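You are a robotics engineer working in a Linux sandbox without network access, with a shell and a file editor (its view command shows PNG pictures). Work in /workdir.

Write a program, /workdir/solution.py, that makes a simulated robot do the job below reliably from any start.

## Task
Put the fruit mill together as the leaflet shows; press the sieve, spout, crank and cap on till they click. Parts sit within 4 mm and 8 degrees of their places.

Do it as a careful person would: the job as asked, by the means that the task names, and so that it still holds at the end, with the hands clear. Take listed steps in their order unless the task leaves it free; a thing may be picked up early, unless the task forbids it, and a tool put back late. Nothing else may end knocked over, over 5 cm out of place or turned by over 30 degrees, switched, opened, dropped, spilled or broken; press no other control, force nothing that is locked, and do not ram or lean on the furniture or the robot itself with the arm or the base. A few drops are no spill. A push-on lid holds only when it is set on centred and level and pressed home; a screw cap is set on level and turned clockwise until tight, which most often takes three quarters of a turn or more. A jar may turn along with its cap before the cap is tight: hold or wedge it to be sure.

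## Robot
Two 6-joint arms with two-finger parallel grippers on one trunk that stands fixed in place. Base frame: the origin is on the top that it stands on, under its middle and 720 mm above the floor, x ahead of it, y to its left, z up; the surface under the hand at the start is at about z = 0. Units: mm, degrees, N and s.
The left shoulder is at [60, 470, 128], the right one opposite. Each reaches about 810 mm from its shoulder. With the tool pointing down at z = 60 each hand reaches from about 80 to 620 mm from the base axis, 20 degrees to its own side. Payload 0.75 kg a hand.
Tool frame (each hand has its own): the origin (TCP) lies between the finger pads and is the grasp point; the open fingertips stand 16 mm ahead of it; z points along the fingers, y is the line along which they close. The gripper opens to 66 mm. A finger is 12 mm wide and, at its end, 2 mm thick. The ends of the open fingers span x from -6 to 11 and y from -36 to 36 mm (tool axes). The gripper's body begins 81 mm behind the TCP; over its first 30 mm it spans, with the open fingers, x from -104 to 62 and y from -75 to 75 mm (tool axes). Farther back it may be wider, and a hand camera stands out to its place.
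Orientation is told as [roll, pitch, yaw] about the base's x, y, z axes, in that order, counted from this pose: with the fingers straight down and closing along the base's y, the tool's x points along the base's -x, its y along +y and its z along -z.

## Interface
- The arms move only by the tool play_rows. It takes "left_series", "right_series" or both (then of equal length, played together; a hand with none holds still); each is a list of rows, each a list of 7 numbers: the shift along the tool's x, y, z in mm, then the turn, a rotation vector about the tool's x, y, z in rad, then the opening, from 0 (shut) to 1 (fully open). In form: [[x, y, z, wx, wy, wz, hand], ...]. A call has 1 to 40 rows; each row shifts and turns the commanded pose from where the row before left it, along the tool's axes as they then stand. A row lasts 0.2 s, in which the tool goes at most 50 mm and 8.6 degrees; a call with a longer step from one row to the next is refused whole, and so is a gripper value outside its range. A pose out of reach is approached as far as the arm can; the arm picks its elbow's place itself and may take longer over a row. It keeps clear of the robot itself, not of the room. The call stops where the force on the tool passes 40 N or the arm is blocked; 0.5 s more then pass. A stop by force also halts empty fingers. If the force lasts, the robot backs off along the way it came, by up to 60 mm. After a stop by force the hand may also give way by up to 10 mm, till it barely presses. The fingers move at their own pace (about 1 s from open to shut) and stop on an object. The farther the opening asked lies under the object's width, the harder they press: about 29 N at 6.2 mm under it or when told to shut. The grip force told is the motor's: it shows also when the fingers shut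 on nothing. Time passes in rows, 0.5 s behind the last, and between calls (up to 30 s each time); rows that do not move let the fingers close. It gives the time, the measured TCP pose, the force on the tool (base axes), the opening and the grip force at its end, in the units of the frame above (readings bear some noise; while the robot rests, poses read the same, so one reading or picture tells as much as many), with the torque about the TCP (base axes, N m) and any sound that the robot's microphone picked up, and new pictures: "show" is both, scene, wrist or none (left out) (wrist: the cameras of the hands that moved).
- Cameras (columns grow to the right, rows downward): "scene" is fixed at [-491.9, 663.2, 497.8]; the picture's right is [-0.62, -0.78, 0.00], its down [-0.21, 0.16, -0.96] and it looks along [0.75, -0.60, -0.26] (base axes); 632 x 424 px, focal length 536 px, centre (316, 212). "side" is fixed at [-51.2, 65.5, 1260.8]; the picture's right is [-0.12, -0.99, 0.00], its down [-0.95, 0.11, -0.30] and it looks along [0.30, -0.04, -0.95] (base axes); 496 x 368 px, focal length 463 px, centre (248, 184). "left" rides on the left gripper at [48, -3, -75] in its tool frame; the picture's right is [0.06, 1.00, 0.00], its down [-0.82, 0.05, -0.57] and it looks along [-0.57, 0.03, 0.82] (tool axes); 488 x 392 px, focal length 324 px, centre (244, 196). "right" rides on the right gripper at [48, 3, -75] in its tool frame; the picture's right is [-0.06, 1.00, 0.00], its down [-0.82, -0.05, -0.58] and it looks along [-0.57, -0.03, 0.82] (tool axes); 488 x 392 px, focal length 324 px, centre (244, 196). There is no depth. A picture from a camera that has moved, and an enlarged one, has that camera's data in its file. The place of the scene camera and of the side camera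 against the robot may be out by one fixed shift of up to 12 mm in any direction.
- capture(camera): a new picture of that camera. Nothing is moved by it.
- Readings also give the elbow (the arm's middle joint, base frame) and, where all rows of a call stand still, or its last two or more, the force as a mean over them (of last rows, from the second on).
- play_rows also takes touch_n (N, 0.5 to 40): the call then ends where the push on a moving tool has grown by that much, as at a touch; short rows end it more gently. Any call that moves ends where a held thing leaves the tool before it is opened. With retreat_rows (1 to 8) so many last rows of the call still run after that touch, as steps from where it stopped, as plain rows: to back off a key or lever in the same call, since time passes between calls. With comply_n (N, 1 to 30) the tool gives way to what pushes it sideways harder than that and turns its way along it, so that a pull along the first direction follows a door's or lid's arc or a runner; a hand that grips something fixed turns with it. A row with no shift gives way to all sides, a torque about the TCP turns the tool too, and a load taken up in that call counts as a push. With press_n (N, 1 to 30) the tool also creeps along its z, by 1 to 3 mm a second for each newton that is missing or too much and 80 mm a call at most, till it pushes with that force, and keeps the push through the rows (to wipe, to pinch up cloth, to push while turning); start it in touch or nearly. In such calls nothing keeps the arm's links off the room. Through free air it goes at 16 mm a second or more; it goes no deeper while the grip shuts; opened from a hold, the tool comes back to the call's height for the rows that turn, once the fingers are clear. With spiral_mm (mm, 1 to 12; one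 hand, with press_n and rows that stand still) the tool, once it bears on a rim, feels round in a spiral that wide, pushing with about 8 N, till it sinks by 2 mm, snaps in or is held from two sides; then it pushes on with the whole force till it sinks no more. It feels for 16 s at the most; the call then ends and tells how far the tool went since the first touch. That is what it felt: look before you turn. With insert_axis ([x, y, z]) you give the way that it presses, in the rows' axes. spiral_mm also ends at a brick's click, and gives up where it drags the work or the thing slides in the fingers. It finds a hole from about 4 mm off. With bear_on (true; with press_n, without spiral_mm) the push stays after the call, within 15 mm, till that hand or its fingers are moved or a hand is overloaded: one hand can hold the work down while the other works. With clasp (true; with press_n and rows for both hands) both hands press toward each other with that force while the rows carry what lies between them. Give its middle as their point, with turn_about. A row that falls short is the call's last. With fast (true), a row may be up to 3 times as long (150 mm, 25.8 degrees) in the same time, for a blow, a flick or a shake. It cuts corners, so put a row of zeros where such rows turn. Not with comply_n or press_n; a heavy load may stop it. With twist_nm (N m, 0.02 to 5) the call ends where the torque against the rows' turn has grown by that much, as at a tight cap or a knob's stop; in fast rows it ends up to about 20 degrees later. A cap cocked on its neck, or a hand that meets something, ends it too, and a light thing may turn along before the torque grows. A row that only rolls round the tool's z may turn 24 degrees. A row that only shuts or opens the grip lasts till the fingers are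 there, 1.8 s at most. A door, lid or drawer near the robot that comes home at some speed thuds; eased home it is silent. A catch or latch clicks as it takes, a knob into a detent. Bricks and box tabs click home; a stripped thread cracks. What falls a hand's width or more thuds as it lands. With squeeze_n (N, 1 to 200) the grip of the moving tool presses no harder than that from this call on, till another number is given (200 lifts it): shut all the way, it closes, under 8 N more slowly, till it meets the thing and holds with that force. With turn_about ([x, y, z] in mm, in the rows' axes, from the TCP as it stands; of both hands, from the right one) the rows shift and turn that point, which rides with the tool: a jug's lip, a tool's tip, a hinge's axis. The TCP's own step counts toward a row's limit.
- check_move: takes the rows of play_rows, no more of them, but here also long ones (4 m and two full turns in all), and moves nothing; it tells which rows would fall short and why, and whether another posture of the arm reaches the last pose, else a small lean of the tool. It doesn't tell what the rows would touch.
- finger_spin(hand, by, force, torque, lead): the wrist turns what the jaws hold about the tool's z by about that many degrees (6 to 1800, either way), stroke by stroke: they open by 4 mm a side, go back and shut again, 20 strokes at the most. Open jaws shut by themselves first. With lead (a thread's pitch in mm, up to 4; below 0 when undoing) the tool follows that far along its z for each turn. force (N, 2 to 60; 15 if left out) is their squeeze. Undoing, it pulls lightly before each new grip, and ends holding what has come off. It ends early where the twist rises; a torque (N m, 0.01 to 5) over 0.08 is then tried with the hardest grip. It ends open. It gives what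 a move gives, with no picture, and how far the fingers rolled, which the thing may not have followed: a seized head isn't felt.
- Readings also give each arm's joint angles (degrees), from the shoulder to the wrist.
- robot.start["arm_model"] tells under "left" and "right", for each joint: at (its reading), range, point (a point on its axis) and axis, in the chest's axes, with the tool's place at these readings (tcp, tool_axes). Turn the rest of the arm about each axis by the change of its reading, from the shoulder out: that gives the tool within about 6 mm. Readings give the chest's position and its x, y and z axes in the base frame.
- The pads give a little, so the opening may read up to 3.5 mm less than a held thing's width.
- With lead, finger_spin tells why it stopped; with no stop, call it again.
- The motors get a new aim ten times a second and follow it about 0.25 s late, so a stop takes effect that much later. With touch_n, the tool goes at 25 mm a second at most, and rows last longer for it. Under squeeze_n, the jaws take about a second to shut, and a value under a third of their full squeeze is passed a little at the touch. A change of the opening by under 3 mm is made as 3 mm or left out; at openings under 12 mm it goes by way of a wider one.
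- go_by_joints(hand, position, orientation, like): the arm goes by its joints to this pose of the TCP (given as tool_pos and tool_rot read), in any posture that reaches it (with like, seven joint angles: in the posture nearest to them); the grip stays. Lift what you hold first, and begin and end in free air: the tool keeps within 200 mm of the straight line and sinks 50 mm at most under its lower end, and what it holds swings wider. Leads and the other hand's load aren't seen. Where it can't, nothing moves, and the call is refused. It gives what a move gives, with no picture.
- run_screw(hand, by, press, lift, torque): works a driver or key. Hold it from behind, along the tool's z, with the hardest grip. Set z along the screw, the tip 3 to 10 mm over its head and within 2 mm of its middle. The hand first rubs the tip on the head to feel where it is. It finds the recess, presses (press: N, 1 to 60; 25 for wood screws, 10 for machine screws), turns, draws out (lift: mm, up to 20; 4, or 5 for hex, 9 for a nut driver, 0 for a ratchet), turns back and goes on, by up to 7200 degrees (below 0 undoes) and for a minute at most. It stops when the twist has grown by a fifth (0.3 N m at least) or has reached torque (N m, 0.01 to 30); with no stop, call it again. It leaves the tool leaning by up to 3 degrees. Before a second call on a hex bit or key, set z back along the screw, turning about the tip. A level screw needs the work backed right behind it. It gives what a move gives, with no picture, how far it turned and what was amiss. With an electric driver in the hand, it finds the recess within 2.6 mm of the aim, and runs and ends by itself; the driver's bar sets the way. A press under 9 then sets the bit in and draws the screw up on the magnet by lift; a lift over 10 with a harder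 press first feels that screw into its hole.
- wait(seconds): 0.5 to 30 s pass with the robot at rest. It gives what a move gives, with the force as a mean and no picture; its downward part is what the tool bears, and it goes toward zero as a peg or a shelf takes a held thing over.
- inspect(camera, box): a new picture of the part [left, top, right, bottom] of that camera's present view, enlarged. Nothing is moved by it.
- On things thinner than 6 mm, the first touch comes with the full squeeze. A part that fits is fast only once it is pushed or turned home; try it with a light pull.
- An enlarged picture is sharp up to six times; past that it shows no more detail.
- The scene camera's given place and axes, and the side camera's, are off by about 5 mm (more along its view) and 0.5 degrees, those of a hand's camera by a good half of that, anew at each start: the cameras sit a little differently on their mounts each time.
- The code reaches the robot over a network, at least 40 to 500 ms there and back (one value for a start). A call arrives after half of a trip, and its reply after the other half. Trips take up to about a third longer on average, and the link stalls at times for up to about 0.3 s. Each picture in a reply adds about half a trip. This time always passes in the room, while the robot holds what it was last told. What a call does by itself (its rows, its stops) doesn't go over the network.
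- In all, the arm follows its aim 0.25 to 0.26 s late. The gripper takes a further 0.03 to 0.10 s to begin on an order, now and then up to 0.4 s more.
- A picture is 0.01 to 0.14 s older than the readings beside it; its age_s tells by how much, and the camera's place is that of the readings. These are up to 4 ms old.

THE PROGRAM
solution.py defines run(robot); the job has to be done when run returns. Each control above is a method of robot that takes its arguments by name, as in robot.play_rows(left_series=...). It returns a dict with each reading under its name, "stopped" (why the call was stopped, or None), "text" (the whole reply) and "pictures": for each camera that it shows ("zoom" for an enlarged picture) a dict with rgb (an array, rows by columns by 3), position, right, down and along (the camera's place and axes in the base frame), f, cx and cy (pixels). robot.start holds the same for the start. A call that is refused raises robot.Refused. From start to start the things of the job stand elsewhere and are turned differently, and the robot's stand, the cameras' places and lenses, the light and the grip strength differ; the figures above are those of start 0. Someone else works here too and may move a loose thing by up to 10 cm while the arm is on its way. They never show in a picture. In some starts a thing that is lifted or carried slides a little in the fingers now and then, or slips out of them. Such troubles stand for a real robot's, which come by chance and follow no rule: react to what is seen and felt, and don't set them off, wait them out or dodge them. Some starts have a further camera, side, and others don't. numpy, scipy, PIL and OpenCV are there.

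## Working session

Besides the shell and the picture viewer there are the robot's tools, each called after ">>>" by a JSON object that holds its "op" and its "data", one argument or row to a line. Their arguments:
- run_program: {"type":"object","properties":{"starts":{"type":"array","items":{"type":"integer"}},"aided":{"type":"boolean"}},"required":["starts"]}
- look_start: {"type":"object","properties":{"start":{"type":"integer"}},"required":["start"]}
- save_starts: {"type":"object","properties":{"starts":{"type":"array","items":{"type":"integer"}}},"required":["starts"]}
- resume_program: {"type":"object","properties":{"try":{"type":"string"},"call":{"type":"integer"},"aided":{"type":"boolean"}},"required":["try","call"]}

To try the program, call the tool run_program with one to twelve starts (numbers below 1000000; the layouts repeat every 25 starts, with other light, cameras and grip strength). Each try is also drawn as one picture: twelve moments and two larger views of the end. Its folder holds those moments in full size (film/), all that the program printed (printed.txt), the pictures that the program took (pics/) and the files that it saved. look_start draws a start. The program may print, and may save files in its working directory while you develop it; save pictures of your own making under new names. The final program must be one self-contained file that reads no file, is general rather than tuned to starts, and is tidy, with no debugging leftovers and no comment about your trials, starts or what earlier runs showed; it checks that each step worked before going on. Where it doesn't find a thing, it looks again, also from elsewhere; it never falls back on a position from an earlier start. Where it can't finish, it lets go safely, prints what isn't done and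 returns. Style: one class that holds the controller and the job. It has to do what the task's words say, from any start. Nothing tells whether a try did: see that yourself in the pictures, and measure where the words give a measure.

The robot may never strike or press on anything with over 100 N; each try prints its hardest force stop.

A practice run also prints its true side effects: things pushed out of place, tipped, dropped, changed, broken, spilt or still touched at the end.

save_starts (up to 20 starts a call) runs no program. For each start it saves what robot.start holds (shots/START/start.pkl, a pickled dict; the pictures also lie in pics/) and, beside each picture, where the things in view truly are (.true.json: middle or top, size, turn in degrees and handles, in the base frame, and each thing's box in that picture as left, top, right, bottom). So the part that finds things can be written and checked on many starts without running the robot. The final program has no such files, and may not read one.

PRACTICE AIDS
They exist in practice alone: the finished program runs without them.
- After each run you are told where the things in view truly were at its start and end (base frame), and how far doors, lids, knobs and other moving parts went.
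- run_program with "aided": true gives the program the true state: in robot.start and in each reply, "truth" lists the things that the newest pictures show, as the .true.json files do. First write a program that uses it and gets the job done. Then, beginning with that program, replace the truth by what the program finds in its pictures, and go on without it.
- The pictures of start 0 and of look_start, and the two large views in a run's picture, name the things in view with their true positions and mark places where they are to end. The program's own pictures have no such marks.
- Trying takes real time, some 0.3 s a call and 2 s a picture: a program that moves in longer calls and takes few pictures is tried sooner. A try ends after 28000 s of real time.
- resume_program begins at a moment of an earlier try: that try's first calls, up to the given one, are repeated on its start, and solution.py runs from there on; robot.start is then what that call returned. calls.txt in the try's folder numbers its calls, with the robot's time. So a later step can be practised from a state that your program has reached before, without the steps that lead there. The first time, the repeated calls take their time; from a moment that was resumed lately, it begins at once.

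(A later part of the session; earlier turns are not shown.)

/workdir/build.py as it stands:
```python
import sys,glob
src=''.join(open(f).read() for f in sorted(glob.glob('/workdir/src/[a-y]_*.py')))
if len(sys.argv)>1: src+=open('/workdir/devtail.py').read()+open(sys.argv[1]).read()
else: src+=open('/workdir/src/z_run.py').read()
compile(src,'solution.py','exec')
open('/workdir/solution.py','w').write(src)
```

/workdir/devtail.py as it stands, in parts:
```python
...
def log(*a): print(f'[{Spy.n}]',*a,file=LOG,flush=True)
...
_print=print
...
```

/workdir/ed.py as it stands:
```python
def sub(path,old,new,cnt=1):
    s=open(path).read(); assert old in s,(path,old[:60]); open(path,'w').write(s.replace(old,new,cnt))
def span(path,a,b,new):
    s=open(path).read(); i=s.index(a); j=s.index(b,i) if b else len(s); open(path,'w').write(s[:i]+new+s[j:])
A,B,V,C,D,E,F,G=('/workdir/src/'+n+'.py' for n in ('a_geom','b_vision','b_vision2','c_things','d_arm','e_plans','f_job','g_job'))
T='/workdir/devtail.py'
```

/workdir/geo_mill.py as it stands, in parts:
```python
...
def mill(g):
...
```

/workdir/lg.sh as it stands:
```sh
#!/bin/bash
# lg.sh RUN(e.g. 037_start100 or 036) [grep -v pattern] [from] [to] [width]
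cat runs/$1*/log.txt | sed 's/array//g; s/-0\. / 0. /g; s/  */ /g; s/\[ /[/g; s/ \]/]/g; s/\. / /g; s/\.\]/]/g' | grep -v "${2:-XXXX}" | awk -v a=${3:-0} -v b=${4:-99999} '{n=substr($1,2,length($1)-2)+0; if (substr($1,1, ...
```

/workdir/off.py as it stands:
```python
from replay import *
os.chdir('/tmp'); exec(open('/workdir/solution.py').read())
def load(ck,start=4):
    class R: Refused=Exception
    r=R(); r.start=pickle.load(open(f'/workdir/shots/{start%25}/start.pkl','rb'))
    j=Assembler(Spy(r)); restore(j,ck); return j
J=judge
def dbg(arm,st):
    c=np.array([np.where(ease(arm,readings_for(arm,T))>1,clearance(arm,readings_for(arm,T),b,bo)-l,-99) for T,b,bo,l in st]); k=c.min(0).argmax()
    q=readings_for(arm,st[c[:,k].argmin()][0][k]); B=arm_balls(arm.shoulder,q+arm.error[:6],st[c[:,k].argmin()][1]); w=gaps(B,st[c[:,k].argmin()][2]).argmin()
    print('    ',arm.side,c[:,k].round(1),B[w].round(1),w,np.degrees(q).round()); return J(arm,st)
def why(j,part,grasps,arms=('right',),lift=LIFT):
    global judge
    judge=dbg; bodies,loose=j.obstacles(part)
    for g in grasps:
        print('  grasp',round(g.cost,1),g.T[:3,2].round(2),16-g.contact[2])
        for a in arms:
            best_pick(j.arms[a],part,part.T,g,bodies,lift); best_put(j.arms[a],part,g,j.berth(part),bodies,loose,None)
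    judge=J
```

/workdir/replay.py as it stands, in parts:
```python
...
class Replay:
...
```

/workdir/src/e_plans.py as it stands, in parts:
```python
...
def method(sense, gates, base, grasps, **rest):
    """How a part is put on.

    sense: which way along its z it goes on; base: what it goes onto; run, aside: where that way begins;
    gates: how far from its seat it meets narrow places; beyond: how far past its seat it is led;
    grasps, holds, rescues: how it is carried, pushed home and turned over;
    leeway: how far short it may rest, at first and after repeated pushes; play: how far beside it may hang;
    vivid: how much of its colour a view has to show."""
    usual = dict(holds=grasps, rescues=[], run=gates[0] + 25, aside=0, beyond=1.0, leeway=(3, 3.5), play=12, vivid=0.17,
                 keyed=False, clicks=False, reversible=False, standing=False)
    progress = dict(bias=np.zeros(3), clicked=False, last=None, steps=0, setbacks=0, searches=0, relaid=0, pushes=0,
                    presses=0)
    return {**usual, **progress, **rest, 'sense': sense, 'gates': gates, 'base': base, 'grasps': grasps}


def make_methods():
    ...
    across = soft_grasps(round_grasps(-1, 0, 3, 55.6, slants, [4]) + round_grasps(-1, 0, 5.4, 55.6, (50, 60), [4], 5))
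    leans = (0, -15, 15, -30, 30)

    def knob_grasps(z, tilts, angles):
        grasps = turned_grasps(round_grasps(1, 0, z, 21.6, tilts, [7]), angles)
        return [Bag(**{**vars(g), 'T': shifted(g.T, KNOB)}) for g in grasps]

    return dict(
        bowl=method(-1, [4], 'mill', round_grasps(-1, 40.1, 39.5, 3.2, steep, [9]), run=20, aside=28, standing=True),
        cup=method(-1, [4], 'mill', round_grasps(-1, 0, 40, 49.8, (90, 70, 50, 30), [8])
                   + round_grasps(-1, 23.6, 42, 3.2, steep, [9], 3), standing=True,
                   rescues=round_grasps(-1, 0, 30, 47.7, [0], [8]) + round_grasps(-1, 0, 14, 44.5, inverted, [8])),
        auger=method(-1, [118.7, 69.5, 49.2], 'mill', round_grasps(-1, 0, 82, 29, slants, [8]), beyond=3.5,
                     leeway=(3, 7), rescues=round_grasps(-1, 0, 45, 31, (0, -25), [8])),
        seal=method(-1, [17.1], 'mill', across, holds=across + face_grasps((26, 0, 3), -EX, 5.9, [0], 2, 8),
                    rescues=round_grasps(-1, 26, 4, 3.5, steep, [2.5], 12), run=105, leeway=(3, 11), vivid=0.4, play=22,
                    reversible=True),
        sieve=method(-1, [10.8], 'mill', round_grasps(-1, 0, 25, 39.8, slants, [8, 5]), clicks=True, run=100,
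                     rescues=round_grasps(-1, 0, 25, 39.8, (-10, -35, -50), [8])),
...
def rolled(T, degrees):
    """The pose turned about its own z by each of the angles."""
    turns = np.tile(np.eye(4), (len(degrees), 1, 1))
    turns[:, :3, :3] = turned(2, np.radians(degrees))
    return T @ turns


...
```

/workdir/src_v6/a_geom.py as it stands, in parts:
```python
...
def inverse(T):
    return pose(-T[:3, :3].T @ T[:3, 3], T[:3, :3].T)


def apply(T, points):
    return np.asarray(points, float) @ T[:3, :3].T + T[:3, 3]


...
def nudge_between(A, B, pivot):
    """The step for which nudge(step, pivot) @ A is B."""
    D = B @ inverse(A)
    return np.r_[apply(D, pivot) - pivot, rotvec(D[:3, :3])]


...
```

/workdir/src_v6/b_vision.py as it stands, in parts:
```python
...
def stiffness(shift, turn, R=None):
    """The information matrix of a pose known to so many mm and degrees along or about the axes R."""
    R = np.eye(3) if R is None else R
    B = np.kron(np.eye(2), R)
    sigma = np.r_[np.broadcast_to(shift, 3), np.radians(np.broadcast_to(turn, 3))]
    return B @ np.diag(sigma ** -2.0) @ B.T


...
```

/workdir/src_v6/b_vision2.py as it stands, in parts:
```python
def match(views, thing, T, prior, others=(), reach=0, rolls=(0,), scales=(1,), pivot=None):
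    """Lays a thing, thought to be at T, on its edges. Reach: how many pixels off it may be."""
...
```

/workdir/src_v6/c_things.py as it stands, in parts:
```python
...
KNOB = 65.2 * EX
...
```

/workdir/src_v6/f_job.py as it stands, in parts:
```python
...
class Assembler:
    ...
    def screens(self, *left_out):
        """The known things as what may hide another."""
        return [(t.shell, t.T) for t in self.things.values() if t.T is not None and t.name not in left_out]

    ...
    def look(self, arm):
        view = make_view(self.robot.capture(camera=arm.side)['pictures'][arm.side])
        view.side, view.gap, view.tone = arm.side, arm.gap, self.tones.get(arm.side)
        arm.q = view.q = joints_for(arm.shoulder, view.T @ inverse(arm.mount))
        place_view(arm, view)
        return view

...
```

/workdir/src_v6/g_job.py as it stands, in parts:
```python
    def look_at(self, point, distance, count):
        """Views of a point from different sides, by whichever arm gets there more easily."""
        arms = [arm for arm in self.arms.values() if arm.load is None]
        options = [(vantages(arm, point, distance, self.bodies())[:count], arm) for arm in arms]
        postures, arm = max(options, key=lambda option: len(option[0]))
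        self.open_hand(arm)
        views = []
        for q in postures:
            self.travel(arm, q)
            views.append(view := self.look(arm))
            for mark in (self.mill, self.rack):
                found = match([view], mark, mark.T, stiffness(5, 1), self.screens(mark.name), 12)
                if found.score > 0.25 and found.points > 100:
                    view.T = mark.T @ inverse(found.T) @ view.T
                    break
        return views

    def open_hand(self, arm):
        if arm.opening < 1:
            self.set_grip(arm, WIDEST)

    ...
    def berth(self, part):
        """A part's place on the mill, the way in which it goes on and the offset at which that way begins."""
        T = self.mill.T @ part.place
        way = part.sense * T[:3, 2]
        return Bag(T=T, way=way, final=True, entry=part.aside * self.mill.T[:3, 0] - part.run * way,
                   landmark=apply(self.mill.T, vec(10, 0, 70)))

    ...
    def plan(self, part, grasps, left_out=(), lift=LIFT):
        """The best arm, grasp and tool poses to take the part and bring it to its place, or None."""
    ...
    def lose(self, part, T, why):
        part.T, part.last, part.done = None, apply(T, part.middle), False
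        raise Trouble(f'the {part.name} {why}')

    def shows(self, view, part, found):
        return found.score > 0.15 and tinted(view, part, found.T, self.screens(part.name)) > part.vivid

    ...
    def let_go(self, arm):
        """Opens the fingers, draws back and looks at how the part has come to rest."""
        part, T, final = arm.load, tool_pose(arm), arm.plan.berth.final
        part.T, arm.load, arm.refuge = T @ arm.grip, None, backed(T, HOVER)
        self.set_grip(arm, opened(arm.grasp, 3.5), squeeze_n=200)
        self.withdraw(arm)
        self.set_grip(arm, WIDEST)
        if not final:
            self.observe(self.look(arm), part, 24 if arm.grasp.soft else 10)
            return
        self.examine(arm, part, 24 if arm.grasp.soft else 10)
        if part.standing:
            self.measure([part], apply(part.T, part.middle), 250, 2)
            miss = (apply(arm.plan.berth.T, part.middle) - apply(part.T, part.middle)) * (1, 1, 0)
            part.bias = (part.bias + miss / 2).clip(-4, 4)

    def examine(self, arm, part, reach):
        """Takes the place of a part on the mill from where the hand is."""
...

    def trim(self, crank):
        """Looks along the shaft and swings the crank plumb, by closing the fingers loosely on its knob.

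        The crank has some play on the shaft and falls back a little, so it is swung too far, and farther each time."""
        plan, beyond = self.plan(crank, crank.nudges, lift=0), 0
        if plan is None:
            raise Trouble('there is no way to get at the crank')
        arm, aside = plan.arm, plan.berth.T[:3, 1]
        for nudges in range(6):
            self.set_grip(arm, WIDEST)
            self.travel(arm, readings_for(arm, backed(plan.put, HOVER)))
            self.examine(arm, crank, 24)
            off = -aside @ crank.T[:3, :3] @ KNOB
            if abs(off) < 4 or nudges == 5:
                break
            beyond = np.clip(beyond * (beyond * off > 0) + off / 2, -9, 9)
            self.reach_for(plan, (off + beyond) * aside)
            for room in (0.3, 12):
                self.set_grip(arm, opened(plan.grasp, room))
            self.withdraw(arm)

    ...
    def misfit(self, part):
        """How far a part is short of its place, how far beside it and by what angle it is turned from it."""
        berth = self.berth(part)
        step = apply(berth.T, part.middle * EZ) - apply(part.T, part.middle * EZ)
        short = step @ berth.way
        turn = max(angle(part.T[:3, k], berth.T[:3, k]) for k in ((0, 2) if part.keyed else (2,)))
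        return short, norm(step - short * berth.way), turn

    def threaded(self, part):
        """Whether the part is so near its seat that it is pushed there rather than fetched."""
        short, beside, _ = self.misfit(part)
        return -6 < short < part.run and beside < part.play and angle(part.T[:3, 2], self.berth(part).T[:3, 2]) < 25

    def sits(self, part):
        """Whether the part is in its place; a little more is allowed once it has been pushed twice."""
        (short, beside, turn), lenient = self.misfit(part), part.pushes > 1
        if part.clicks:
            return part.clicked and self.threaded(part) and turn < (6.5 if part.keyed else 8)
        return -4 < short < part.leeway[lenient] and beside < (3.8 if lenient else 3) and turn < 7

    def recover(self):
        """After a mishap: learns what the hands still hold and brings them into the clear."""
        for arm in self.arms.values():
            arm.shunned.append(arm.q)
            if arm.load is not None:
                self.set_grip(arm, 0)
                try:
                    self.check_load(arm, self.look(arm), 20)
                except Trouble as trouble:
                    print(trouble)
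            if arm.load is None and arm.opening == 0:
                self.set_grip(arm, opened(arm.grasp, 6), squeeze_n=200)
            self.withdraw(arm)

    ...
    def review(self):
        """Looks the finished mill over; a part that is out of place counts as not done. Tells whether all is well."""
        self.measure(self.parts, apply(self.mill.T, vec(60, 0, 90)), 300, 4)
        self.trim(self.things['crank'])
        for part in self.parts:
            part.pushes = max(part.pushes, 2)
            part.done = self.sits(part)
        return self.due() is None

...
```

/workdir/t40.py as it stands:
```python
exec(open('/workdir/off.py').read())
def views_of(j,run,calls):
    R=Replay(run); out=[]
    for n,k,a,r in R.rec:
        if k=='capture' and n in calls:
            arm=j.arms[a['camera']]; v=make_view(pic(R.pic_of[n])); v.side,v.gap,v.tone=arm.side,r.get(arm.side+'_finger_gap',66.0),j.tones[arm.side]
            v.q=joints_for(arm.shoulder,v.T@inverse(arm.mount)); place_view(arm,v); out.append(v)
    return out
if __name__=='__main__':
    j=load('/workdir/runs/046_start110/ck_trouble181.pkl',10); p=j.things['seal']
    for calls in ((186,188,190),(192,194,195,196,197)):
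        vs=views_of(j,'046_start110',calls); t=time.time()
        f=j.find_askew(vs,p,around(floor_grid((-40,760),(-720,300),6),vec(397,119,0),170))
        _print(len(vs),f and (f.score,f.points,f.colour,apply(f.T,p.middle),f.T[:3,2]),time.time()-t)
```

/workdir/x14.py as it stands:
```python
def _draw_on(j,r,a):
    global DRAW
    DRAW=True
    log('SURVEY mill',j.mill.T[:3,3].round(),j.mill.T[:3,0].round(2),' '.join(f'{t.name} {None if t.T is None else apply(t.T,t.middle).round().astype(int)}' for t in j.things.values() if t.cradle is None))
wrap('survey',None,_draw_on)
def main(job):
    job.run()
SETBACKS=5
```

```bash
cd /workdir && cat > t50.py <<'E'
exec(open('/workdir/t40.py').read().split("if __name__")[0])
for run in sys.argv[1:]:
    run=os.path.basename(run); lay=int(run.split('start')[1])
    j=load(f'/workdir/runs/{run}/ck_pusher.pkl',lay); p=j.things['crank']
    n=max(r[0] for r in Replay(run).rec if r[1]=='capture'); out=[]
    for pr in ((2.5,0.4),(5,1),(8,3)):
        v=views_of(j,run,[n])[0]; b=j.berth(p).T
        f=match([v],j.mill,j.mill.T,stiffness(*pr),j.screens('mill'),8)
        d=nudge_between(j.mill.T,f.T,f.pivot)
        if pr[1]>0.5: v.T=j.mill.T@inverse(f.T)@v.T
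        for cp in (stiffness((2,2,6),(3,3,10),b[:3,:3]),stiffness((.7,.7,3),(1.5,1.5,10),b[:3,:3]))[:1+(pr[1]>.5)]:
            g=match([v],p,b,cp,j.screens('crank'),24,pivot=b[:3,3] if cp[0,0]>1 or cp[2,2]>1 else None)
            out.append(f'{(g.T[:3,:3]@KNOB)[0]*33/65.2:5.1f}/{apply(g.T,p.middle)[0]-j.mill.T[0,3]:4.1f}')
        out.append(f'({np.degrees(d[4]):.1f})')
    _print(run,*out,'millyaw',round(np.degrees(np.arctan2(j.mill.T[1,0],j.mill.T[0,0])),1),flush=True)
E
python3 t50.py runs/060_*
```

```text
060_start224  -1.4/-6.0 (0.2)  -1.2/-1.1  -1.0/-1.2 (0.2)  -1.2/-1.1  -1.0/-1.2 (0.2) millyaw -89.5
060_start242  -1.1/-0.8 (-0.0)  -1.2/-0.5  -1.1/-0.5 (-0.0)  -1.2/-0.5  -1.1/-0.5 (-0.0) millyaw -90.4
060_start244  -1.3/-2.4 (0.4)  -1.3/-1.4  -1.0/-1.6 (0.4)  -1.3/-1.4  -1.0/-1.6 (0.4) millyaw -89.3
060_start245   1.4/-2.0 (0.7)   2.0/ 1.7   2.5/ 1.4 (0.7)   2.0/ 1.6   2.5/ 1.4 (0.8) millyaw -88.9
060_start246  -1.3/-1.1 (-0.1)  -1.4/-0.1  -1.2/-0.2 (-0.1)  -1.4/-0.1  -1.2/-0.2 (-0.1) millyaw -90.7
060_start247   0.5/ 3.0 (0.1)   0.7/ 1.6   0.7/ 1.6 (0.1)   0.7/ 1.6   0.7/ 1.6 (0.1) millyaw -90.4
```

```bash
cd /workdir && cat > e1.py <<'E'
from ed import *
span(G,'''            views.append(view := self.look(arm))''','''    def open_hand''','''            views.append(self.anchored(self.look(arm)))
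        return views

    def anchored(self, view):
        """The view, with its camera's pose corrected by the mill or the rack that it shows."""
        for mark in (self.mill, self.rack):
            found = match([view], mark, mark.T, stiffness(5, 1), self.screens(mark.name), 12)
            if found.score > 0.25 and found.points > 100:
                view.T = mark.T @ inverse(found.T) @ view.T
                break
        return view

''')
sub(G,'''    def trim(self, crank):''','''    def sight_crank(self, arm, crank):
        """Takes the swing of the crank on its seat from where the hand is."""
        view, seat, others = self.anchored(self.look(arm)), self.berth(crank).T, self.screens(crank.name)
        prior = stiffness((0.7, 0.7, 3), (1.5, 1.5, 10), seat[:3, :3])
        fits = [match([view], crank, T, prior, others, 10, pivot=seat[:3, 3]) for T in rolled(seat, range(-60, 61, 10))]
        fits = [found for found in fits if self.shows(view, crank, found)]
        if not fits:
            self.lose(crank, crank.T, 'is not on its seat')
        crank.T = max(fits, key=lambda found: found.score * min(found.points, 120)).T

    def trim(self, crank):''')
sub(G,"            self.examine(arm, crank, 24)\n","            self.sight_crank(arm, crank)\n")
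sub(G,"miss = (apply(arm.plan.berth.T, part.middle) - apply(part.T, part.middle)) * (1, 1, 0)","miss = (arm.plan.berth.T - part.T)[:3, 3] * (1, 1, 0)")
span(G,'''        """Whether the part is in its place; a little''','''    def recover''','''        """Whether the part is in its place; a little more is allowed once it has been pushed often enough.

        A vessel that is not quite upright is perched on the rim of its ring."""
        (short, beside, turn), lenient = self.misfit(part), part.pushes >= part.patience
        if part.clicks:
            return part.clicked and self.threaded(part) and turn < (6.5 if part.keyed else 8)
        return (-4 < short < part.leeway[lenient] and beside < (3.8 if lenient else 3)
                and turn < (3.3 if part.standing and not lenient else 7))

''')
sub(G,"part.pushes = max(part.pushes, 2)","part.pushes = max(part.pushes, part.patience)")
sub(E,"leeway: how far short it may rest, at first and after repeated pushes; play: how far beside it may hang;\n    vivid: how much of its colour a view has to show.",
"leeway: how far short it may rest, at first and after as many pushes as patience allows;\n    play: how far beside it may hang; vivid: how much of its colour a view has to show.")
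sub(E,"keyed=False, clicks=False, reversible=False, standing=False)","patience=2, keyed=False, clicks=False, reversible=False, standing=False)")
sub(E,'''[9]), run=20, aside=28, standing=True),''','''[9]), run=20, aside=28, standing=True,
                    patience=5),''')
sub(E,'''[9], 3), standing=True,''','''[9], 3), standing=True, patience=5,''')
E
python3 e1.py && python3 build.py x14.py && awk 'length>120' src/*.py; cat > t50.py <<'E'
exec(open('/workdir/t40.py').read().split("if __name__")[0])
import re
for run in sys.argv[1:]:
    run=os.path.basename(run); lay=int(run.split('start')[1])
    if not os.path.exists(f'/workdir/runs/{run}/ck_pusher.pkl'): continue
    j=load(f'/workdir/runs/{run}/ck_pusher.pkl',lay); p=j.things['crank']; out=[]
    L=open(f'/workdir/runs/{run}/log.txt').read().split('checkpoint pusher')[-1].split('\n')
    ns=[int(a[1:].split(']')[0]) for a,b in zip(L,L[1:]) if 'match mill' in a and 'match crank' in b]
    for n in ns:
        v=views_of(j,run,[n])[0]; j.look=lambda a: v; t=time.time(); p.T=j.berth(p).T
        j.examine(j.arms[v.side],p,24); old=(p.T[:3,:3]@KNOB)[0]*33/65.2
        j.sight_crank(None,p); out.append(f'[{n}] {old:.1f} -> {(p.T[:3,:3]@KNOB)[0]*33/65.2:.1f} {np.round(j.misfit(p),1)}')
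    _print(run,*out,flush=True)
E
ls -d runs/053_* runs/055_* runs/057_* runs/060_* | xargs -P 2 -n 12 python3 t50.py
```

```text
053_start155 [437] -1.3 -> -1.3 [0.7 0.3 2.3]
053_start158 [414] -2.0 -> -1.7 [0.5 0.4 3. ]
057_start210 [428] -2.8 -> -2.7 [0.6 0.4 4.7] [441] -2.9 -> -2.6 [0.3 0.4 4.5] [455] -1.2 -> -0.9 [0.9 0.  1.6]
053_start159 [412] 3.5 -> 3.7 [1.2 0.3 6.4] [425] 0.3 -> 0.2 [0.8 0.4 0.7]
057_start211 [405] -2.5 -> -2.1 [0.5 0.5 3.6] [418] -1.6 -> -1.6 [0.6 0.4 2.7]
053_start162 [392] -3.2 -> -2.9 [1.  0.2 5.1] [404] -0.3 -> -0.2 [0.6 0.2 0.4]
057_start213 [455] -3.3 -> -3.5 [0.5 0.3 6.1] [468] -1.3 -> -1.2 [0.6 0.2 2.2]
053_start168 [433] -1.9 -> -1.7 [0.8 0.1 3. ]
057_start214 [525] 0.5 -> 0.4 [0.2 0.4 0.8]
053_start178 [449] -0.7 -> -0.5 [1.6 0.3 0.9]
057_start215 [536] 0.9 -> 0.6 [0.7 0.3 1.1]
055_start203 [390] -1.3 -> -0.9 [0.9 0.4 1.6]
057_start216 [489] -0.8 -> -0.3 [0.5 0.5 0.6]
055_start204 [449] -1.0 -> -0.6 [1.  0.3 1.2]
060_start224 [525] -1.4 -> -1.0 [0.4 0.5 1.8]
055_start206 [440] -1.8 -> -1.8 [0.6 0.6 3.1]
055_start208 [411] -2.5 -> -2.3 [0.3 0.5 4. ] [426] -1.6 -> -1.6 [0.6 0.3 2.7]
060_start242 [408] -2.4 -> -2.4 [0.6 0.4 4.2] [421] -2.6 -> -2.4 [0.6 0.3 4.1] [439] -1.1 -> -1.1 [0.4 0.2 2. ]
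060_start244 [535] -1.3 -> -1.1 [0.5 0.5 1.8]
055_start209 [451] 3.6 -> 4.0 [1.  0.1 7. ] [466] 1.1 -> 1.2 [0.9 0.2 2.1]
060_start245 [436] 1.4 -> 2.5 [0.9 0.4 4.3]
060_start246 [437] -1.3 -> -1.2 [1.  0.5 2.2]
060_start247 [460] -3.2 -> -2.8 [0.4 0.5 5. ] [478] 0.5 -> 0.7 [0.2 0.6 1.3]
```

>>> {"op": "run_program", "data": {
  "starts": [225,226,227,228,229,230]
}}

```text
start 225: the program ran to its end; ended at 1101 s after 487 calls; force stops 0; side effects: none; picture: runs/061_start225/film.png
truly, at the start (base frame, mm): pulp bowl middle [463.0, -277.0, 24.0], turned 107.0 degrees; peel cup middle [222.0, -488.0, 26.0], turned -63.0 degrees; auger middle [173.0, -11.0, 40.0], turned -88.0 degrees; mill seal middle [332.0, 85.0, 40.0], turned -5.0 degrees; brass collar middle [324.0, 29.0, 40.0], turned -117.0 degrees; hopper middle [584.0, -547.0, 37.0], turned -8.0 degrees; pusher middle [186.0, -245.0, 49.0], turned 77.0 degrees; cone sieve middle [246.0, 49.0, 40.0], turned 96.0 degrees; peel spout middle [259.0, -51.0, 40.0], turned 96.0 degrees; crank middle [386.0, -38.0, 41.0], turned 8.0 degrees; crank cap middle [402.0, 49.0, 40.0], turned 101.0 degrees; leaflet middle [634.0, 502.0, 133.0], turned -90.0 degrees; press handle middle [415.0, 312.0, 17.0], turned -90.0 degrees; drain disc middle [330.0, 322.0, 13.0], turned -90.0 degrees; washer middle [245.0, 332.0, 19.0], turned -90.0 degrees; cross beam middle [490.0, 272.0, 31.0], turned -90.0 degrees
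truly, at the end (base frame, mm): pulp bowl middle [356.0, -267.0, 32.0], turned 177.0 degrees; peel cup middle [356.0, -343.0, 34.0], turned 67.0 degrees; auger middle [355.0, -206.0, 104.0], turned -180.0 degrees; mill seal middle [355.0, -217.0, 104.0], turned 180.0 degrees; brass collar middle [355.0, -144.0, 104.0], turned 180.0 degrees; hopper middle [356.0, -185.0, 168.0], turned -115.0 degrees; pusher middle [356.0, -185.0, 186.0], turned -62.0 degrees; cone sieve middle [355.0, -264.0, 105.0], turned 175.0 degrees; peel spout middle [355.0, -314.0, 105.0], turned 4.0 degrees; crank middle [354.0, -106.0, 72.0], turned -4.0 degrees; crank cap middle [355.0, -113.0, 104.0], turned -5.0 degrees; washer middle [245.0, 332.0, 19.0], turned -90.0 degrees; hopper holder middle [425.0, -505.0, 11.0], turned -90.0 degrees; drain disc middle [330.0, 322.0, 13.0], turned -90.0 degrees; spindle middle [335.0, 207.0, 65.0], turned -90.0 degrees; press handle middle [415.0, 312.0, 17.0], turned -90.0 degrees
[392] the right arm was stopped: out of reach
The mill is put together.
calls 487 real 678

start 226: the program ran to its end; ended at 1066 s after 453 calls; force stops 0; side effects: none; picture: runs/061_start226/film.png
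truly, at the start (base frame, mm): pulp bowl middle [266.0, -413.0, 24.0], turned 37.0 degrees; peel cup middle [225.0, -215.0, 26.0], turned 86.0 degrees; auger middle [168.0, 90.0, 40.0], turned -99.0 degrees; mill seal middle [343.0, 154.0, 40.0], turned -16.0 degrees; brass collar middle [324.0, 100.0, 40.0], turned -128.0 degrees; hopper middle [431.0, -201.0, 37.0], turned 151.0 degrees; pusher middle [176.0, -283.0, 49.0], turned -174.0 degrees; cone sieve middle [251.0, 135.0, 40.0], turned 85.0 degrees; peel spout middle [245.0, 35.0, 40.0], turned 84.0 degrees; crank middle [372.0, 22.0, 41.0], turned -4.0 degrees; crank cap middle [405.0, 104.0, 40.0], turned 90.0 degrees; drying rack middle [296.0, 81.0, 17.0], turned -94.0 degrees; spindle middle [335.0, 257.0, 65.0], turned -90.0 degrees; wing nut middle [250.0, 254.0, 19.0], turned -90.0 degrees; wing nut middle [415.0, 254.0, 19.0], turned -90.0 degrees; washer middle [245.0, 317.0, 19.0], turned -90.0 degrees
truly, at the end (base frame, mm): pulp bowl middle [354.0, -215.0, 32.0], turned 117.0 degrees; peel cup middle [356.0, -293.0, 34.0], turned 166.0 degrees; auger middle [355.0, -156.0, 104.0], turned 180.0 degrees; mill seal middle [355.0, -167.0, 104.0], turned 17.0 degrees; brass collar middle [355.0, -94.0, 104.0], turned -180.0 degrees; hopper middle [355.0, -135.0, 168.0], turned 53.0 degrees; pusher middle [355.0, -134.0, 186.0], turned 86.0 degrees; cone sieve middle [355.0, -214.0, 105.0], turned 43.0 degrees; peel spout middle [355.0, -264.0, 105.0], turned 3.0 degrees; crank middle [355.0, -56.0, 72.0], turned -125.0 degrees; crank cap middle [355.0, -63.0, 104.0], turned -179.0 degrees; washer middle [245.0, 382.0, 19.0], turned -90.0 degrees; spindle middle [335.0, 257.0, 65.0], turned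 -90.0 degrees; drain disc middle [330.0, 372.0, 13.0], turned -90.0 degrees; hopper holder middle [425.0, -455.0, 11.0], turned -90.0 degrees; press handle middle [415.0, 362.0, 17.0], turned -90.0 degrees
The mill is put together.
calls 453 real 679

start 227: the program ran to its end; ended at 1513 s after 618 calls; force stops 0; side effects: none; picture: runs/061_start227/film.png
truly, at the start (base frame, mm): pulp bowl middle [240.0, -186.0, 24.0], turned 175.0 degrees; peel cup middle [260.0, -396.0, 26.0], turned -135.0 degrees; auger middle [145.0, -4.0, 40.0], turned -85.0 degrees; mill seal middle [298.0, 101.0, 40.0], turned -2.0 degrees; brass collar middle [294.0, 44.0, 40.0], turned -113.0 degrees; hopper middle [524.0, -531.0, 37.0], turned 33.0 degrees; pusher middle [181.0, -358.0, 49.0], turned -162.0 degrees; cone sieve middle [214.0, 61.0, 40.0], turned 99.0 degrees; peel spout middle [233.0, -39.0, 40.0], turned 99.0 degrees; crank middle [359.0, -19.0, 41.0], turned 11.0 degrees; crank cap middle [371.0, 69.0, 40.0], turned 104.0 degrees; leaflet middle [634.0, 502.0, 133.0], turned -90.0 degrees; press handle middle [415.0, 312.0, 17.0], turned -90.0 degrees; cross beam middle [490.0, 272.0, 31.0], turned -90.0 degrees; spindle middle [335.0, 207.0, 65.0], turned -90.0 degrees; parts board middle [367.0, 272.0, 20.0], turned -90.0 degrees
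truly, at the end (base frame, mm): pulp bowl middle [356.0, -266.0, 32.0], turned 40.0 degrees; peel cup middle [356.0, -342.0, 34.0], turned -76.0 degrees; auger middle [355.0, -205.0, 104.0], turned -180.0 degrees; mill seal middle [355.0, -217.0, 104.0], turned -180.0 degrees; brass collar middle [355.0, -144.0, 104.0], turned -180.0 degrees; hopper middle [355.0, -185.0, 168.0], turned 25.0 degrees; pusher middle [355.0, -185.0, 186.0], turned 8.0 degrees; cone sieve middle [355.0, -264.0, 105.0], turned 0.0 degrees; peel spout middle [355.0, -314.0, 105.0], turned 178.0 degrees; crank middle [355.0, -106.0, 72.0], turned -9.0 degrees; crank cap middle [355.0, -113.0, 104.0], turned 0.0 degrees; hopper holder middle [425.0, -505.0, 11.0], turned -90.0 degrees; drain disc middle [330.0, 322.0, 13.0], turned -90.0 degrees; spindle middle [335.0, 207.0, 65.0], turned -90.0 degrees; press handle middle [415.0, 312.0, 17.0], turned -90.0 degrees; washer middle [245.0, 267.0, 19.0], turned -90.0 degrees
[45] the bowl is not where it was seen
The mill is put together.
calls 618 real 880

start 228: the program ran to its end; ended at 1159 s after 473 calls; force stops 0; side effects: none; picture: runs/061_start228/film.png
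truly, at the start (base frame, mm): pulp bowl middle [134.0, -261.0, 24.0], turned -14.0 degrees; peel cup middle [249.0, -198.0, 26.0], turned 95.0 degrees; auger middle [217.0, 22.0, 40.0], turned -94.0 degrees; mill seal middle [385.0, 101.0, 40.0], turned -11.0 degrees; brass collar middle [371.0, 46.0, 40.0], turned -122.0 degrees; hopper middle [414.0, -481.0, 45.0], turned -53.0 degrees; pusher middle [457.0, -374.0, 49.0], turned 165.0 degrees; cone sieve middle [295.0, 74.0, 40.0], turned 90.0 degrees; peel spout middle [298.0, -26.0, 40.0], turned 90.0 degrees; crank middle [426.0, -27.0, 41.0], turned 2.0 degrees; crank cap middle [451.0, 58.0, 40.0], turned 95.0 degrees; spindle middle [335.0, 207.0, 65.0], turned -90.0 degrees; drying rack middle [344.0, 25.0, 17.0], turned -88.0 degrees; wing nut middle [250.0, 204.0, 19.0], turned -90.0 degrees; wing nut middle [415.0, 204.0, 19.0], turned -90.0 degrees; hopper holder middle [416.0, -501.0, 11.0], turned -114.0 degrees
truly, at the end (base frame, mm): pulp bowl middle [354.0, -264.0, 32.0], turned 177.0 degrees; peel cup middle [355.0, -341.0, 34.0], turned -74.0 degrees; auger middle [355.0, -206.0, 104.0], turned -180.0 degrees; mill seal middle [355.0, -217.0, 104.0], turned 0.0 degrees; brass collar middle [355.0, -144.0, 104.0], turned -180.0 degrees; hopper middle [354.0, -187.0, 168.0], turned -155.0 degrees; pusher middle [354.0, -187.0, 186.0], turned -86.0 degrees; cone sieve middle [355.0, -264.0, 105.0], turned 1.0 degrees; peel spout middle [355.0, -314.0, 105.0], turned 1.0 degrees; crank middle [355.0, -106.0, 72.0], turned -33.0 degrees; crank cap middle [355.0, -113.0, 104.0], turned -180.0 degrees; washer middle [245.0, 332.0, 19.0], turned -90.0 degrees; hopper holder middle [416.0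, -501.0, 11.0], turned -114.0 degrees; drain disc middle [330.0, 322.0, 13.0], turned -90.0 degrees; spindle middle [335.0, 207.0, 65.0], turned -90.0 degrees; press basket middle [295.0, 687.0, 38.0], turned -90.0 degrees
The mill is put together.
calls 473 real 703

start 229: the program ran to its end; ended at 1073 s after 451 calls; force stops 0; side effects: none; picture: runs/061_start229/film.png
truly, at the start (base frame, mm): pulp bowl middle [256.0, -447.0, 24.0], turned 40.0 degrees; peel cup middle [472.0, -373.0, 26.0], turned -40.0 degrees; auger middle [228.0, 12.0, 40.0], turned -100.0 degrees; mill seal middle [404.0, 73.0, 40.0], turned -17.0 degrees; brass collar middle [385.0, 19.0, 40.0], turned -129.0 degrees; hopper middle [206.0, -304.0, 37.0], turned -111.0 degrees; pusher middle [490.0, -277.0, 49.0], turned 127.0 degrees; cone sieve middle [312.0, 56.0, 40.0], turned 84.0 degrees; peel spout middle [304.0, -45.0, 40.0], turned 84.0 degrees; crank middle [431.0, -58.0, 41.0], turned -4.0 degrees; crank cap middle [465.0, 23.0, 40.0], turned 89.0 degrees; hopper holder middle [425.0, -505.0, 11.0], turned -90.0 degrees; leaflet middle [634.0, 502.0, 133.0], turned -90.0 degrees; press handle middle [415.0, 312.0, 17.0], turned -90.0 degrees; drain disc middle [330.0, 322.0, 13.0], turned -90.0 degrees; washer middle [245.0, 332.0, 19.0], turned -90.0 degrees
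truly, at the end (base frame, mm): pulp bowl middle [354.0, -268.0, 32.0], turned 91.0 degrees; peel cup middle [355.0, -343.0, 34.0], turned 141.0 degrees; auger middle [355.0, -206.0, 104.0], turned 180.0 degrees; mill seal middle [355.0, -217.0, 104.0], turned 4.0 degrees; brass collar middle [355.0, -144.0, 104.0], turned 180.0 degrees; hopper middle [356.0, -186.0, 168.0], turned -153.0 degrees; pusher middle [357.0, -186.0, 186.0], turned 57.0 degrees; cone sieve middle [355.0, -264.0, 105.0], turned 144.0 degrees; peel spout middle [355.0, -314.0, 105.0], turned 169.0 degrees; crank middle [354.0, -106.0, 72.0], turned -6.0 degrees; crank cap middle [355.0, -113.0, 104.0], turned -1.0 degrees; washer middle [245.0, 332.0, 19.0], turned -90.0 degrees; hopper holder middle [425.0, -505.0, 11.0], turned -90.0 degrees; drain disc middle [330.0, 322.0, 13.0], turned -90.0 degrees; spindle middle [335.0, 207.0, 65.0], turned -90.0 degrees; press handle middle [415.0, 312.0, 17.0], turned -90.0 degrees
The mill is put together.
calls 451 real 672

start 230: the program ran to its end; ended at 978 s after 453 calls; force stops 0; side effects: none; picture: runs/061_start230/film.png
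truly, at the start (base frame, mm): pulp bowl middle [233.0, -454.0, 24.0], turned 82.0 degrees; peel cup middle [217.0, -299.0, 26.0], turned -94.0 degrees; auger middle [211.0, -65.0, 40.0], turned -81.0 degrees; mill seal middle [357.0, 50.0, 40.0], turned 2.0 degrees; brass collar middle [357.0, -7.0, 40.0], turned -110.0 degrees; hopper middle [440.0, -417.0, 37.0], turned 164.0 degrees; pusher middle [117.0, -349.0, 49.0], turned 148.0 degrees; cone sieve middle [276.0, 4.0, 40.0], turned 103.0 degrees; peel spout middle [301.0, -94.0, 40.0], turned 103.0 degrees; crank middle [426.0, -66.0, 41.0], turned 14.0 degrees; crank cap middle [432.0, 22.0, 40.0], turned 108.0 degrees; press basket middle [295.0, 637.0, 38.0], turned -90.0 degrees; washer middle [245.0, 282.0, 19.0], turned -90.0 degrees; drain disc middle [330.0, 272.0, 13.0], turned -90.0 degrees; press handle middle [415.0, 262.0, 17.0], turned -90.0 degrees; hopper holder middle [425.0, -555.0, 11.0], turned -90.0 degrees
truly, at the end (base frame, mm): pulp bowl middle [353.0, -317.0, 32.0], turned 171.0 degrees; peel cup middle [354.0, -393.0, 34.0], turned 6.0 degrees; auger middle [355.0, -256.0, 104.0], turned -180.0 degrees; mill seal middle [355.0, -267.0, 104.0], turned -1.0 degrees; brass collar middle [355.0, -194.0, 104.0], turned -180.0 degrees; hopper middle [355.0, -237.0, 168.0], turned -63.0 degrees; pusher middle [356.0, -237.0, 186.0], turned 38.0 degrees; cone sieve middle [355.0, -314.0, 105.0], turned 2.0 degrees; peel spout middle [355.0, -364.0, 105.0], turned 2.0 degrees; crank middle [354.0, -156.0, 72.0], turned -4.0 degrees; crank cap middle [355.0, -163.0, 104.0], turned -1.0 degrees; press basket middle [295.0, 637.0, 38.0], turned -90.0 degrees; hopper holder middle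 [425.0, -555.0, 11.0], turned -90.0 degrees; washer middle [245.0, 282.0, 19.0], turned -90.0 degrees; drain disc middle [330.0, 272.0, 13.0], turned -90.0 degrees; press handle middle [415.0, 262.0, 17.0], turned -90.0 degrees
[44] the bowl is not where it was seen
The mill is put together.
calls 453 real 622
```

```bash
cd /workdir && ./lg.sh 061_start227 "tint\|approach\|match\|grip\|to go\|checkpoint\|seated\|engaged\|after" | cut -c1-150 | head -70; ./lg.sh 061_start225 "tint\|match" | awk -F'[][]' '$2>=380 && $2<=402' | cut -c1-200
```

```text
[40] SURVEY mill [357 -174 0] [0 -1 0] mill [357 -251 76] leaflet [602 -184 135] rack [259 31 16] holder [428 -490 10] bowl [233 -175 23] cup [259 -38
[40] bowl: right cost 1.3 g0.0 w3.2 d9.0 pick z[0 0 -1] x[-0.6 -0.8 0] put z[0 0 -1] x[0 -1 0]
[41] RESTATE [1.1 -0.8 -0.4 -1.4 -0.1 0.6] False
[42] restated [0 -0.7 -0.4 0.1 0 -0.1]
[45] TROUBLE the bowl is not where it was seen 
[46] FIND AGAIN bowl [233.23 -175.12 23.3]
[53] FOUND bowl [177 -150 24] [-0.01 -0.01 1]
[53] bowl: right cost 1.3 g0.0 w3.2 d9.0 pick z[0 0 -1] x[0.8 0.6 0] put z[0 0 -1] x[0 -1 0]
[65] PUT bowl final
[85] SITS bowl True [0.2 0.7 0.1] False
[85] cup: right cost 1.7 g0.0 w49.8 d8.0 pick z[0 0 -1] x[-0.9 -0.5 0] put z[0 0 -1] x[0 -1 0]
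[95] PUT cup final
[111] SITS cup True [1.9 1 1.2] False
[111] auger: right cost 5.4 g0.0 w29 d8.0 pick z[-0.4 0.4 -0.8] x[0 -0.9 -0.5] put z[0 0.5 -0.9] x[0 -0.9 -0.5]
[123] PUT auger final
[140] REPLY stopped in row 5 (right hand): the force on the tool changed by as much as was asked; the commanded pose now lies on the row's line, as fa
[144] SITS auger False [37.7 0.8 1.2] False
[144] auger: right cost 3.0 g0.0 w29 d8.0 pick z[0 0.5 -0.9] x[0 -0.9 -0.5] put z[0 0.5 -0.9] x[0 -0.9 -0.5]
[145] RESTATE [0 -0.2 0.2 -0.1 -0.5 -0.3] True
[146] restated [0 -0.1 0.2 0.1 0 0]
[158] REPLY stopped in row 4 (right hand): the force on the tool changed by as much as was asked; the commanded pose now lies on the row's line, as fa
[162] SITS auger False [37.7 1.1 0.3] False
[162] auger: right cost 3.1 g0.0 w29 d8.0 pick z[0 0.5 -0.9] x[0 -0.9 -0.5] put z[0 0.5 -0.9] x[0 -0.9 -0.5]
[163] RESTATE [0.1 -0.9 -0.4 0.1 0.1 -0.1] True
[164] restated [0 -0.7 -0.4 0 0 0]
[174] REPLY stopped in row 4 (right hand): the force on the tool changed by as much as was asked; the commanded pose now lies on the row's line, as fa
[178] SITS auger False [38.5 1.6 1.2] False
[178] auger: right cost 3.1 g0.0 w29 d8.0 pick z[0 0.5 -0.9] x[0 -0.9 -0.5] put z[0 0.5 -0.9] x[0 -0.9 -0.5]
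[179] RESTATE [0.1 -0.9 -0.5 0.1 -0.1 0.1] True
[180] restated [0 -0.7 -0.3 0 -0.1 0.1]
[191] REPLY stopped in row 4 (right hand): the force on the tool changed by as much as was asked; the commanded pose now lies on the row's line, as fa
[195] SITS auger False [39.1 1.5 1.6] False
[195] auger: right cost 3.0 g0.0 w29 d8.0 pick z[0 0.5 -0.9] x[0 -0.9 -0.5] put z[0 0.5 -0.9] x[0 -0.9 -0.5]
[196] RESTATE [0 -0.9 -0.3 0.2 0 -0.3] True
[197] restated [0 -0.6 -0.3 0 0 0]
[207] REPLY stopped in row 4 (right hand): the force on the tool changed by as much as was asked; the commanded pose now lies on the row's line, as fa
[211] SITS auger False [40.5 2.2 2.4] False
[211] auger: right cost 3.0 g0.0 w29 d8.0 pick z[0 0.5 -0.9] x[0 -0.9 -0.5] put z[0 0.5 -0.9] x[0 -0.9 -0.5]
[212] RESTATE [0.1 -0.8 -0.4 0.4 0 -0.3] True
[213] restated [0 -0.6 -0.4 0.1 0 0]
[223] REPLY stopped in row 4 (right hand): the force on the tool changed by as much as was asked; the commanded pose now lies on the row's line, as fa
[227] SITS auger False [40.4 2.1 1.7] False
[227] auger: right cost 3.0 g0.0 w29 d8.0 pick z[0 0.5 -0.9] x[0 -0.9 -0.5] put z[0 0.5 -0.9] x[0 -0.9 -0.5]
[228] RESTATE [0.1 -0.8 -0.4 0.1 -0.1 0] True
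[229] restated [0 -0.7 -0.4 0 0 0]
[238] REPLY stopped in row 4 (right hand): the force on the tool changed by as much as was asked; the commanded pose now lies on the row's line, as fa
[242] SITS auger False [37.4 0.5 1.9] False
[242] auger: right cost 3.1 g0.0 w29 d8.0 pick z[0 0.5 -0.9] x[0 -0.9 -0.5] put z[0 0.5 -0.9] x[0 -0.9 -0.5]
[243] RESTATE [0.1 -0.9 -0.3 0.3 -0.1 -0.4] True
[244] restated [0 -0.7 -0.3 0 0.1 0]
[255] REPLY stopped in row 4 (right hand): the force on the tool changed by as much as was asked; the commanded pose now lies on the row's line, as fa
[259] SITS auger False [37.4 0.9 3.1] False
[259] auger: right cost 3.1 g0.0 w29 d8.0 pick z[0 0.5 -0.9] x[0 -0.9 -0.5] put z[0 0.5 -0.9] x[0 -0.9 -0.5]
[260] RESTATE [0 -0.9 -0.3 0.2 0 -0.3] True
[261] restated [0 -0.6 -0.3 0 0.1 0]
[270] REPLY stopped in row 4 (right hand): the force on the tool changed by as much as was asked; the commanded pose now lies on the row's line, as fa
[274] SITS auger False [38.3 0.8 2.5] False
[274] auger: right cost 3.1 g0.0 w29 d8.0 pick z[0 0.5 -0.9] x[0 -0.9 -0.5] put z[0 0.5 -0.9] x[0 -0.9 -0.5]
[275] RESTATE [0.1 -0.9 -0.4 0.2 0 -0.4] True
[276] restated [0 -0.7 -0.3 0 -0.1 0]
[285] REPLY stopped in row 4 (right hand): the force on the tool changed by as much as was asked; the commanded pose now lies on the row's line, as fa
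[289] SITS auger False [37.4 0.8 1.9] False
[289] auger: right cost 3.1 g0.0 w29 d8.0 pick z[0 0.5 -0.9] x[0 -0.9 -0.5] put z[0 0.5 -0.9] x[0 -0.9 -0.5]
[290] RESTATE [0.2 -0.9 -0.4 0.2 0 -0.1] True
[291] restated [0 -0.7 -0.3 0 -0.1 0.1]
[305] REPLY stopped in row 4 (right hand): the force on the tool changed by as much as was asked; the commanded pose now lies on the row's line, as fa
[309] SITS auger False [38.7 0.9 1.5] False
[309] auger: right cost 3.0 g0.0 w29 d8.0 pick z[0 0.5 -0.9] x[0 -0.9 -0.5] put z[0 0.5 -0.9] x[0 -0.9 -0.5]
[310] RESTATE [0 -1 -0.3 0.2 -0.1 -0.5] True
[311] restated [0 -0.7 -0.3 0 -0.1 0]
[381] approach 1.8/1.9 1.0/3.7 0.5/3.2 0.9/1.0
[387] approach 1.4/-0.4 1.9/2.3 1.7/1.5 0.4/-1.3 0.1/-0.2
[388] grip 0 -> 1.9 32.9
[391] PUT hopper final
[392] REPLY None right hand out of reach, approached as far as the arm can: row 6 (row 6: joint 5 at its end (1 is at the shoulder); short by 5.0 mm and 0.0 degrees)
[392] TROUBLE the right arm was stopped: out of reach 
[392] checkpoint trouble392
[393] grip 0 -> 1.9 33.0
[394] PUT hopper final
[394] RESTATE [-0.1 -0.6 0.4 -0.3 -0.8 0] True
[395] restated [0 1.5 -4.5 0.2 2.6 0.3]
[397] to go 33.9
[398] approach 0.4/0.6
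[399] to go 30.3
```

```bash
cd /workdir && ./lg.sh 061_start227 "tint" | awk -F'[][]' '$2>=123 && $2<=162' | cut -c1-190 | grep -v "match auger\|RESTATE\|restated"; echo ...;  ./lg.sh 061_start227 "tint\|match\|RESTATE\|restated\|grip" | awk -F'[][]' '$2>=290 && $2<=345' | cut -c1-190
```

```text
[123] PUT auger final
[125] match mill 0.38 447 [1.5 -0.5 0.5] [-0.1 0 -0.1]
[125] to go 139.4
[127] approach 2.0/-0.6 0.1/-0.4
[128] match mill 0.36 449 [1.3 -2 0.5] [-0.1 0 0]
[128] to go 125.6
[129] approach 0.5/0.4
[131] match mill 0.37 433 [1.5 -2.3 0.6] [0 0 0]
[131] to go 112.3
[131] engaged 118.7 at [112.3 0 0] rot [0.1 -0.2 0.6] aim [-0.5 1.1 -2] F [2 -6 0] gap 30.7
[133] approach 0.9/0.2 0.3/0.0
[135] match mill 0.39 425 [1.5 -1.6 0.5] [0.4 -0.1 0]
[135] to go 64.2
[135] engaged 69.5 at [64.2 0 0] rot [0.6 -0.6 0.5] aim [-1 0 -2.3] F [3 -4 0] gap 30.7
[137] approach 1.5/-0.4 0.6/0.1
[139] match mill 0.39 370 [1.6 -1.7 0.5] [0.4 0 0]
[139] to go 43.4
[139] engaged 49.2 at [43.4 0 0] rot [0.2 0.6 0.7] aim [-1.1 1.6 -2.4] F [3 -7 1] gap 30.7
[140] REPLY stopped in row 5 (right hand): the force on the tool changed by as much as was asked; the commanded pose now lies on the row's line, as far along as the tool got stopped in row 5
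[140] seated at [40.5 -2.1 -5.5] rot [0.3 -1.4 1.2] aim [0 0 0] F [2 -1 4] gap 30.6
[141] grip 36.0 -> 35.6 0.3
[143] grip 66.0 -> 65.6 0.0
[144] match mill 0.44 562 [1.5 -0.6 0.1] [-0.3 0 0]
[144] SITS auger False [37.7 0.8 1.2] False
[144] auger: right cost 3.0 g0.0 w29 d8.0 pick z[0 0.5 -0.9] x[0 -0.9 -0.5] put z[0 0.5 -0.9] x[0 -0.9 -0.5]
[145] grip 47.0 -> 46.6 0.0
[149] approach 1.2/-0.2
[154] approach 1.2/0.0 0.9/-0.1 0.8/0.8 0.6/-0.3
[155] grip 0 -> 31.6 33.0
[157] match mill 0.42 392 [1.4 -1.2 0.8] [0.2 0 -0.1]
[157] to go 37.3
[158] REPLY stopped in row 4 (right hand): the force on the tool changed by as much as was asked; the commanded pose now lies on the row's line, as far along as the tool got stopped in row 4
[158] seated at [37.1 1 -1.1] rot [1.2 -0.4 -0.2] aim [0 0 0] F [-2 1 1] gap 31.6
[159] grip 36.0 -> 35.6 0.1
[161] grip 66.0 -> 65.6 0.1
[162] match mill 0.43 555 [1.1 -0.4 0.1] [-0.3 0 -0.1]
[162] SITS auger False [37.7 1.1 0.3] False
[162] auger: right cost 3.1 g0.0 w29 d8.0 pick z[0 0.5 -0.9] x[0 -0.9 -0.5] put z[0 0.5 -0.9] x[0 -0.9 -0.5]
...
[294] approach 0.9/-0.8
[300] approach 1.3/-0.4 2.0/-0.4 0.9/-0.5 1.0/0.5 0.7/0.1
[303] to go 38.9
[305] REPLY stopped in row 4 (right hand): the force on the tool changed by as much as was asked; the commanded pose now lies on the row's line, as far along as the tool got stopped in row 4
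[305] seated at [37.3 -3.1 -3.7] rot [0.9 -1.3 1.8] aim [0 0 0] F [0 1 0] gap 31.6
[309] SITS auger False [38.7 0.9 1.5] False
[309] auger: right cost 3.0 g0.0 w29 d8.0 pick z[0 0.5 -0.9] x[0 -0.9 -0.5] put z[0 0.5 -0.9] x[0 -0.9 -0.5]
[314] approach 0.3/-0.4
[316] approach 0.4/-0.1
[319] to go 44.4
[321] seated at [-0.9 -1.4 -0.9] rot [0 -0.2 0.4] aim [-5.5 3.4 5.6] F [7 -8 -1] gap 30.1
[325] SITS auger True [-0.5 1.5 0.8] False
[325] checkpoint auger
[325] seal: right cost 5.8 g0.0 w55.6 d4.0 pick z[-0.1 0.5 -0.9] x[0.2 -0.9 -0.5] put z[0 0.5 -0.9] x[0 -0.9 -0.5]
[331] approach 3.8/-6.5 1.4/-1.6 0.6/0.2
[338] approach 0.7/0.4 0.6/-1.3 1.4/-0.6 1.2/-0.9 0.9/0.5 0.7/-0.3
[342] PUT seal final
[344] to go 102.6
```

```bash
cd /workdir && grep -h "SITS auger False" runs/0[3-6]*/log.txt | sed 's/.*False \[//' | awk '{print $1}' | sort -n | tr '\n' ' '; echo; grep -l "SITS auger False" runs/0[3-6]*/log.txt | tr '\n' ' '; cat raw.py
```

```text
2.4 3. 3.6 3.7 4.7 5.3 5.5 34.6 36.8 37.4 37.4 37.4 37.7 37.7 38.3 38.5 38.7 38.9 39.1 40.4 40.5 
runs/037_start101/log.txt runs/037_start102/log.txt runs/038_start101/log.txt runs/047_start127/log.txt runs/048_start139/log.txt runs/048_start146/log.txt runs/058_start221/log.txt runs/060_start224/log.txt runs/061_start227/log.txt import sys,glob,pickle
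from PIL import Image,ImageDraw
# raw.py RUN cols width from to  (raw hand pictures by call number)
run=glob.glob(f'/workdir/runs/{sys.argv[1]}*')[0]; cols,w,a,b=map(int,sys.argv[2:6])
rec=pickle.load(open(run+'/rec.pkl','rb')); caps=[x[0] for x in rec if x[1]=='capture']
fs=sorted((f for f in glob.glob(run+'/pics/*.png') if not f.split('/')[-1].startswith('000')),key=lambda f:int(f.split('/')[-1].split('_')[0]))[-len(caps):]
ims=[]
for n,f in zip(caps,fs):
    if a<=n<=b:
        i=Image.open(f).convert('RGB'); i=i.rotate(180) if 'scene' not in f and 'side' not in f else i
        i=i.resize((w,round(w*i.height/i.width)),Image.LANCZOS); ImageDraw.Draw(i).text((2,2),str(n),fill=(0,255,0)); ims.append(i)
h=max(i.height for i in ims); W=Image.new('RGB',(w*min(cols,len(ims)),h*((len(ims)+cols-1)//cols)))
for k,i in enumerate(ims): W.paste(i,(k%cols*w,k//cols*h))
W.save('/workdir/pics/m.png'); print(W.size)
```

```bash
cd /workdir && for r in 037_start101 037_start102 038_start101 047_start127 048_start139 048_start146 058_start221 060_start224; do echo $r $(grep -h "SITS auger" runs/$r/log.txt | sed 's/.*auger //; s/\] .*/]/'); done; python3 raw.py 061_start227 3 488 139 162
```

```text
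037_start101 False [5.5 1.6 0.6]
037_start102 False [34.6 1.2 0.6] True [-0.4 1.4 1.4]
038_start101 False [3.7 1.6 1.1] True [-1.4 1.1 1.3]
047_start127 False [36.8 1.1 1.5] False [38.9 1.7 1.9] True [-0.4 0.8 0.9] True [0. 0. 0.]
048_start139 False [3.6 7.5 2.2] False [3. 8.6 1.8] True [-1.3 2.8 1.3] True [0. 0. 0.] True [0. 0. 0.]
048_start146 False [5.3 1.3 0.6] True [-0.2 0.5 0.9] True [0. 0. 0.] True [0. 0. 0.]
058_start221 False [4.7 1.5 0.8] True [-0.1 0.5 0.6]
060_start224 False [2.4 7.5 2.7] True [-0.6 1.9 1.3] True [0. 0. 0.]
(1464, 1176)
```

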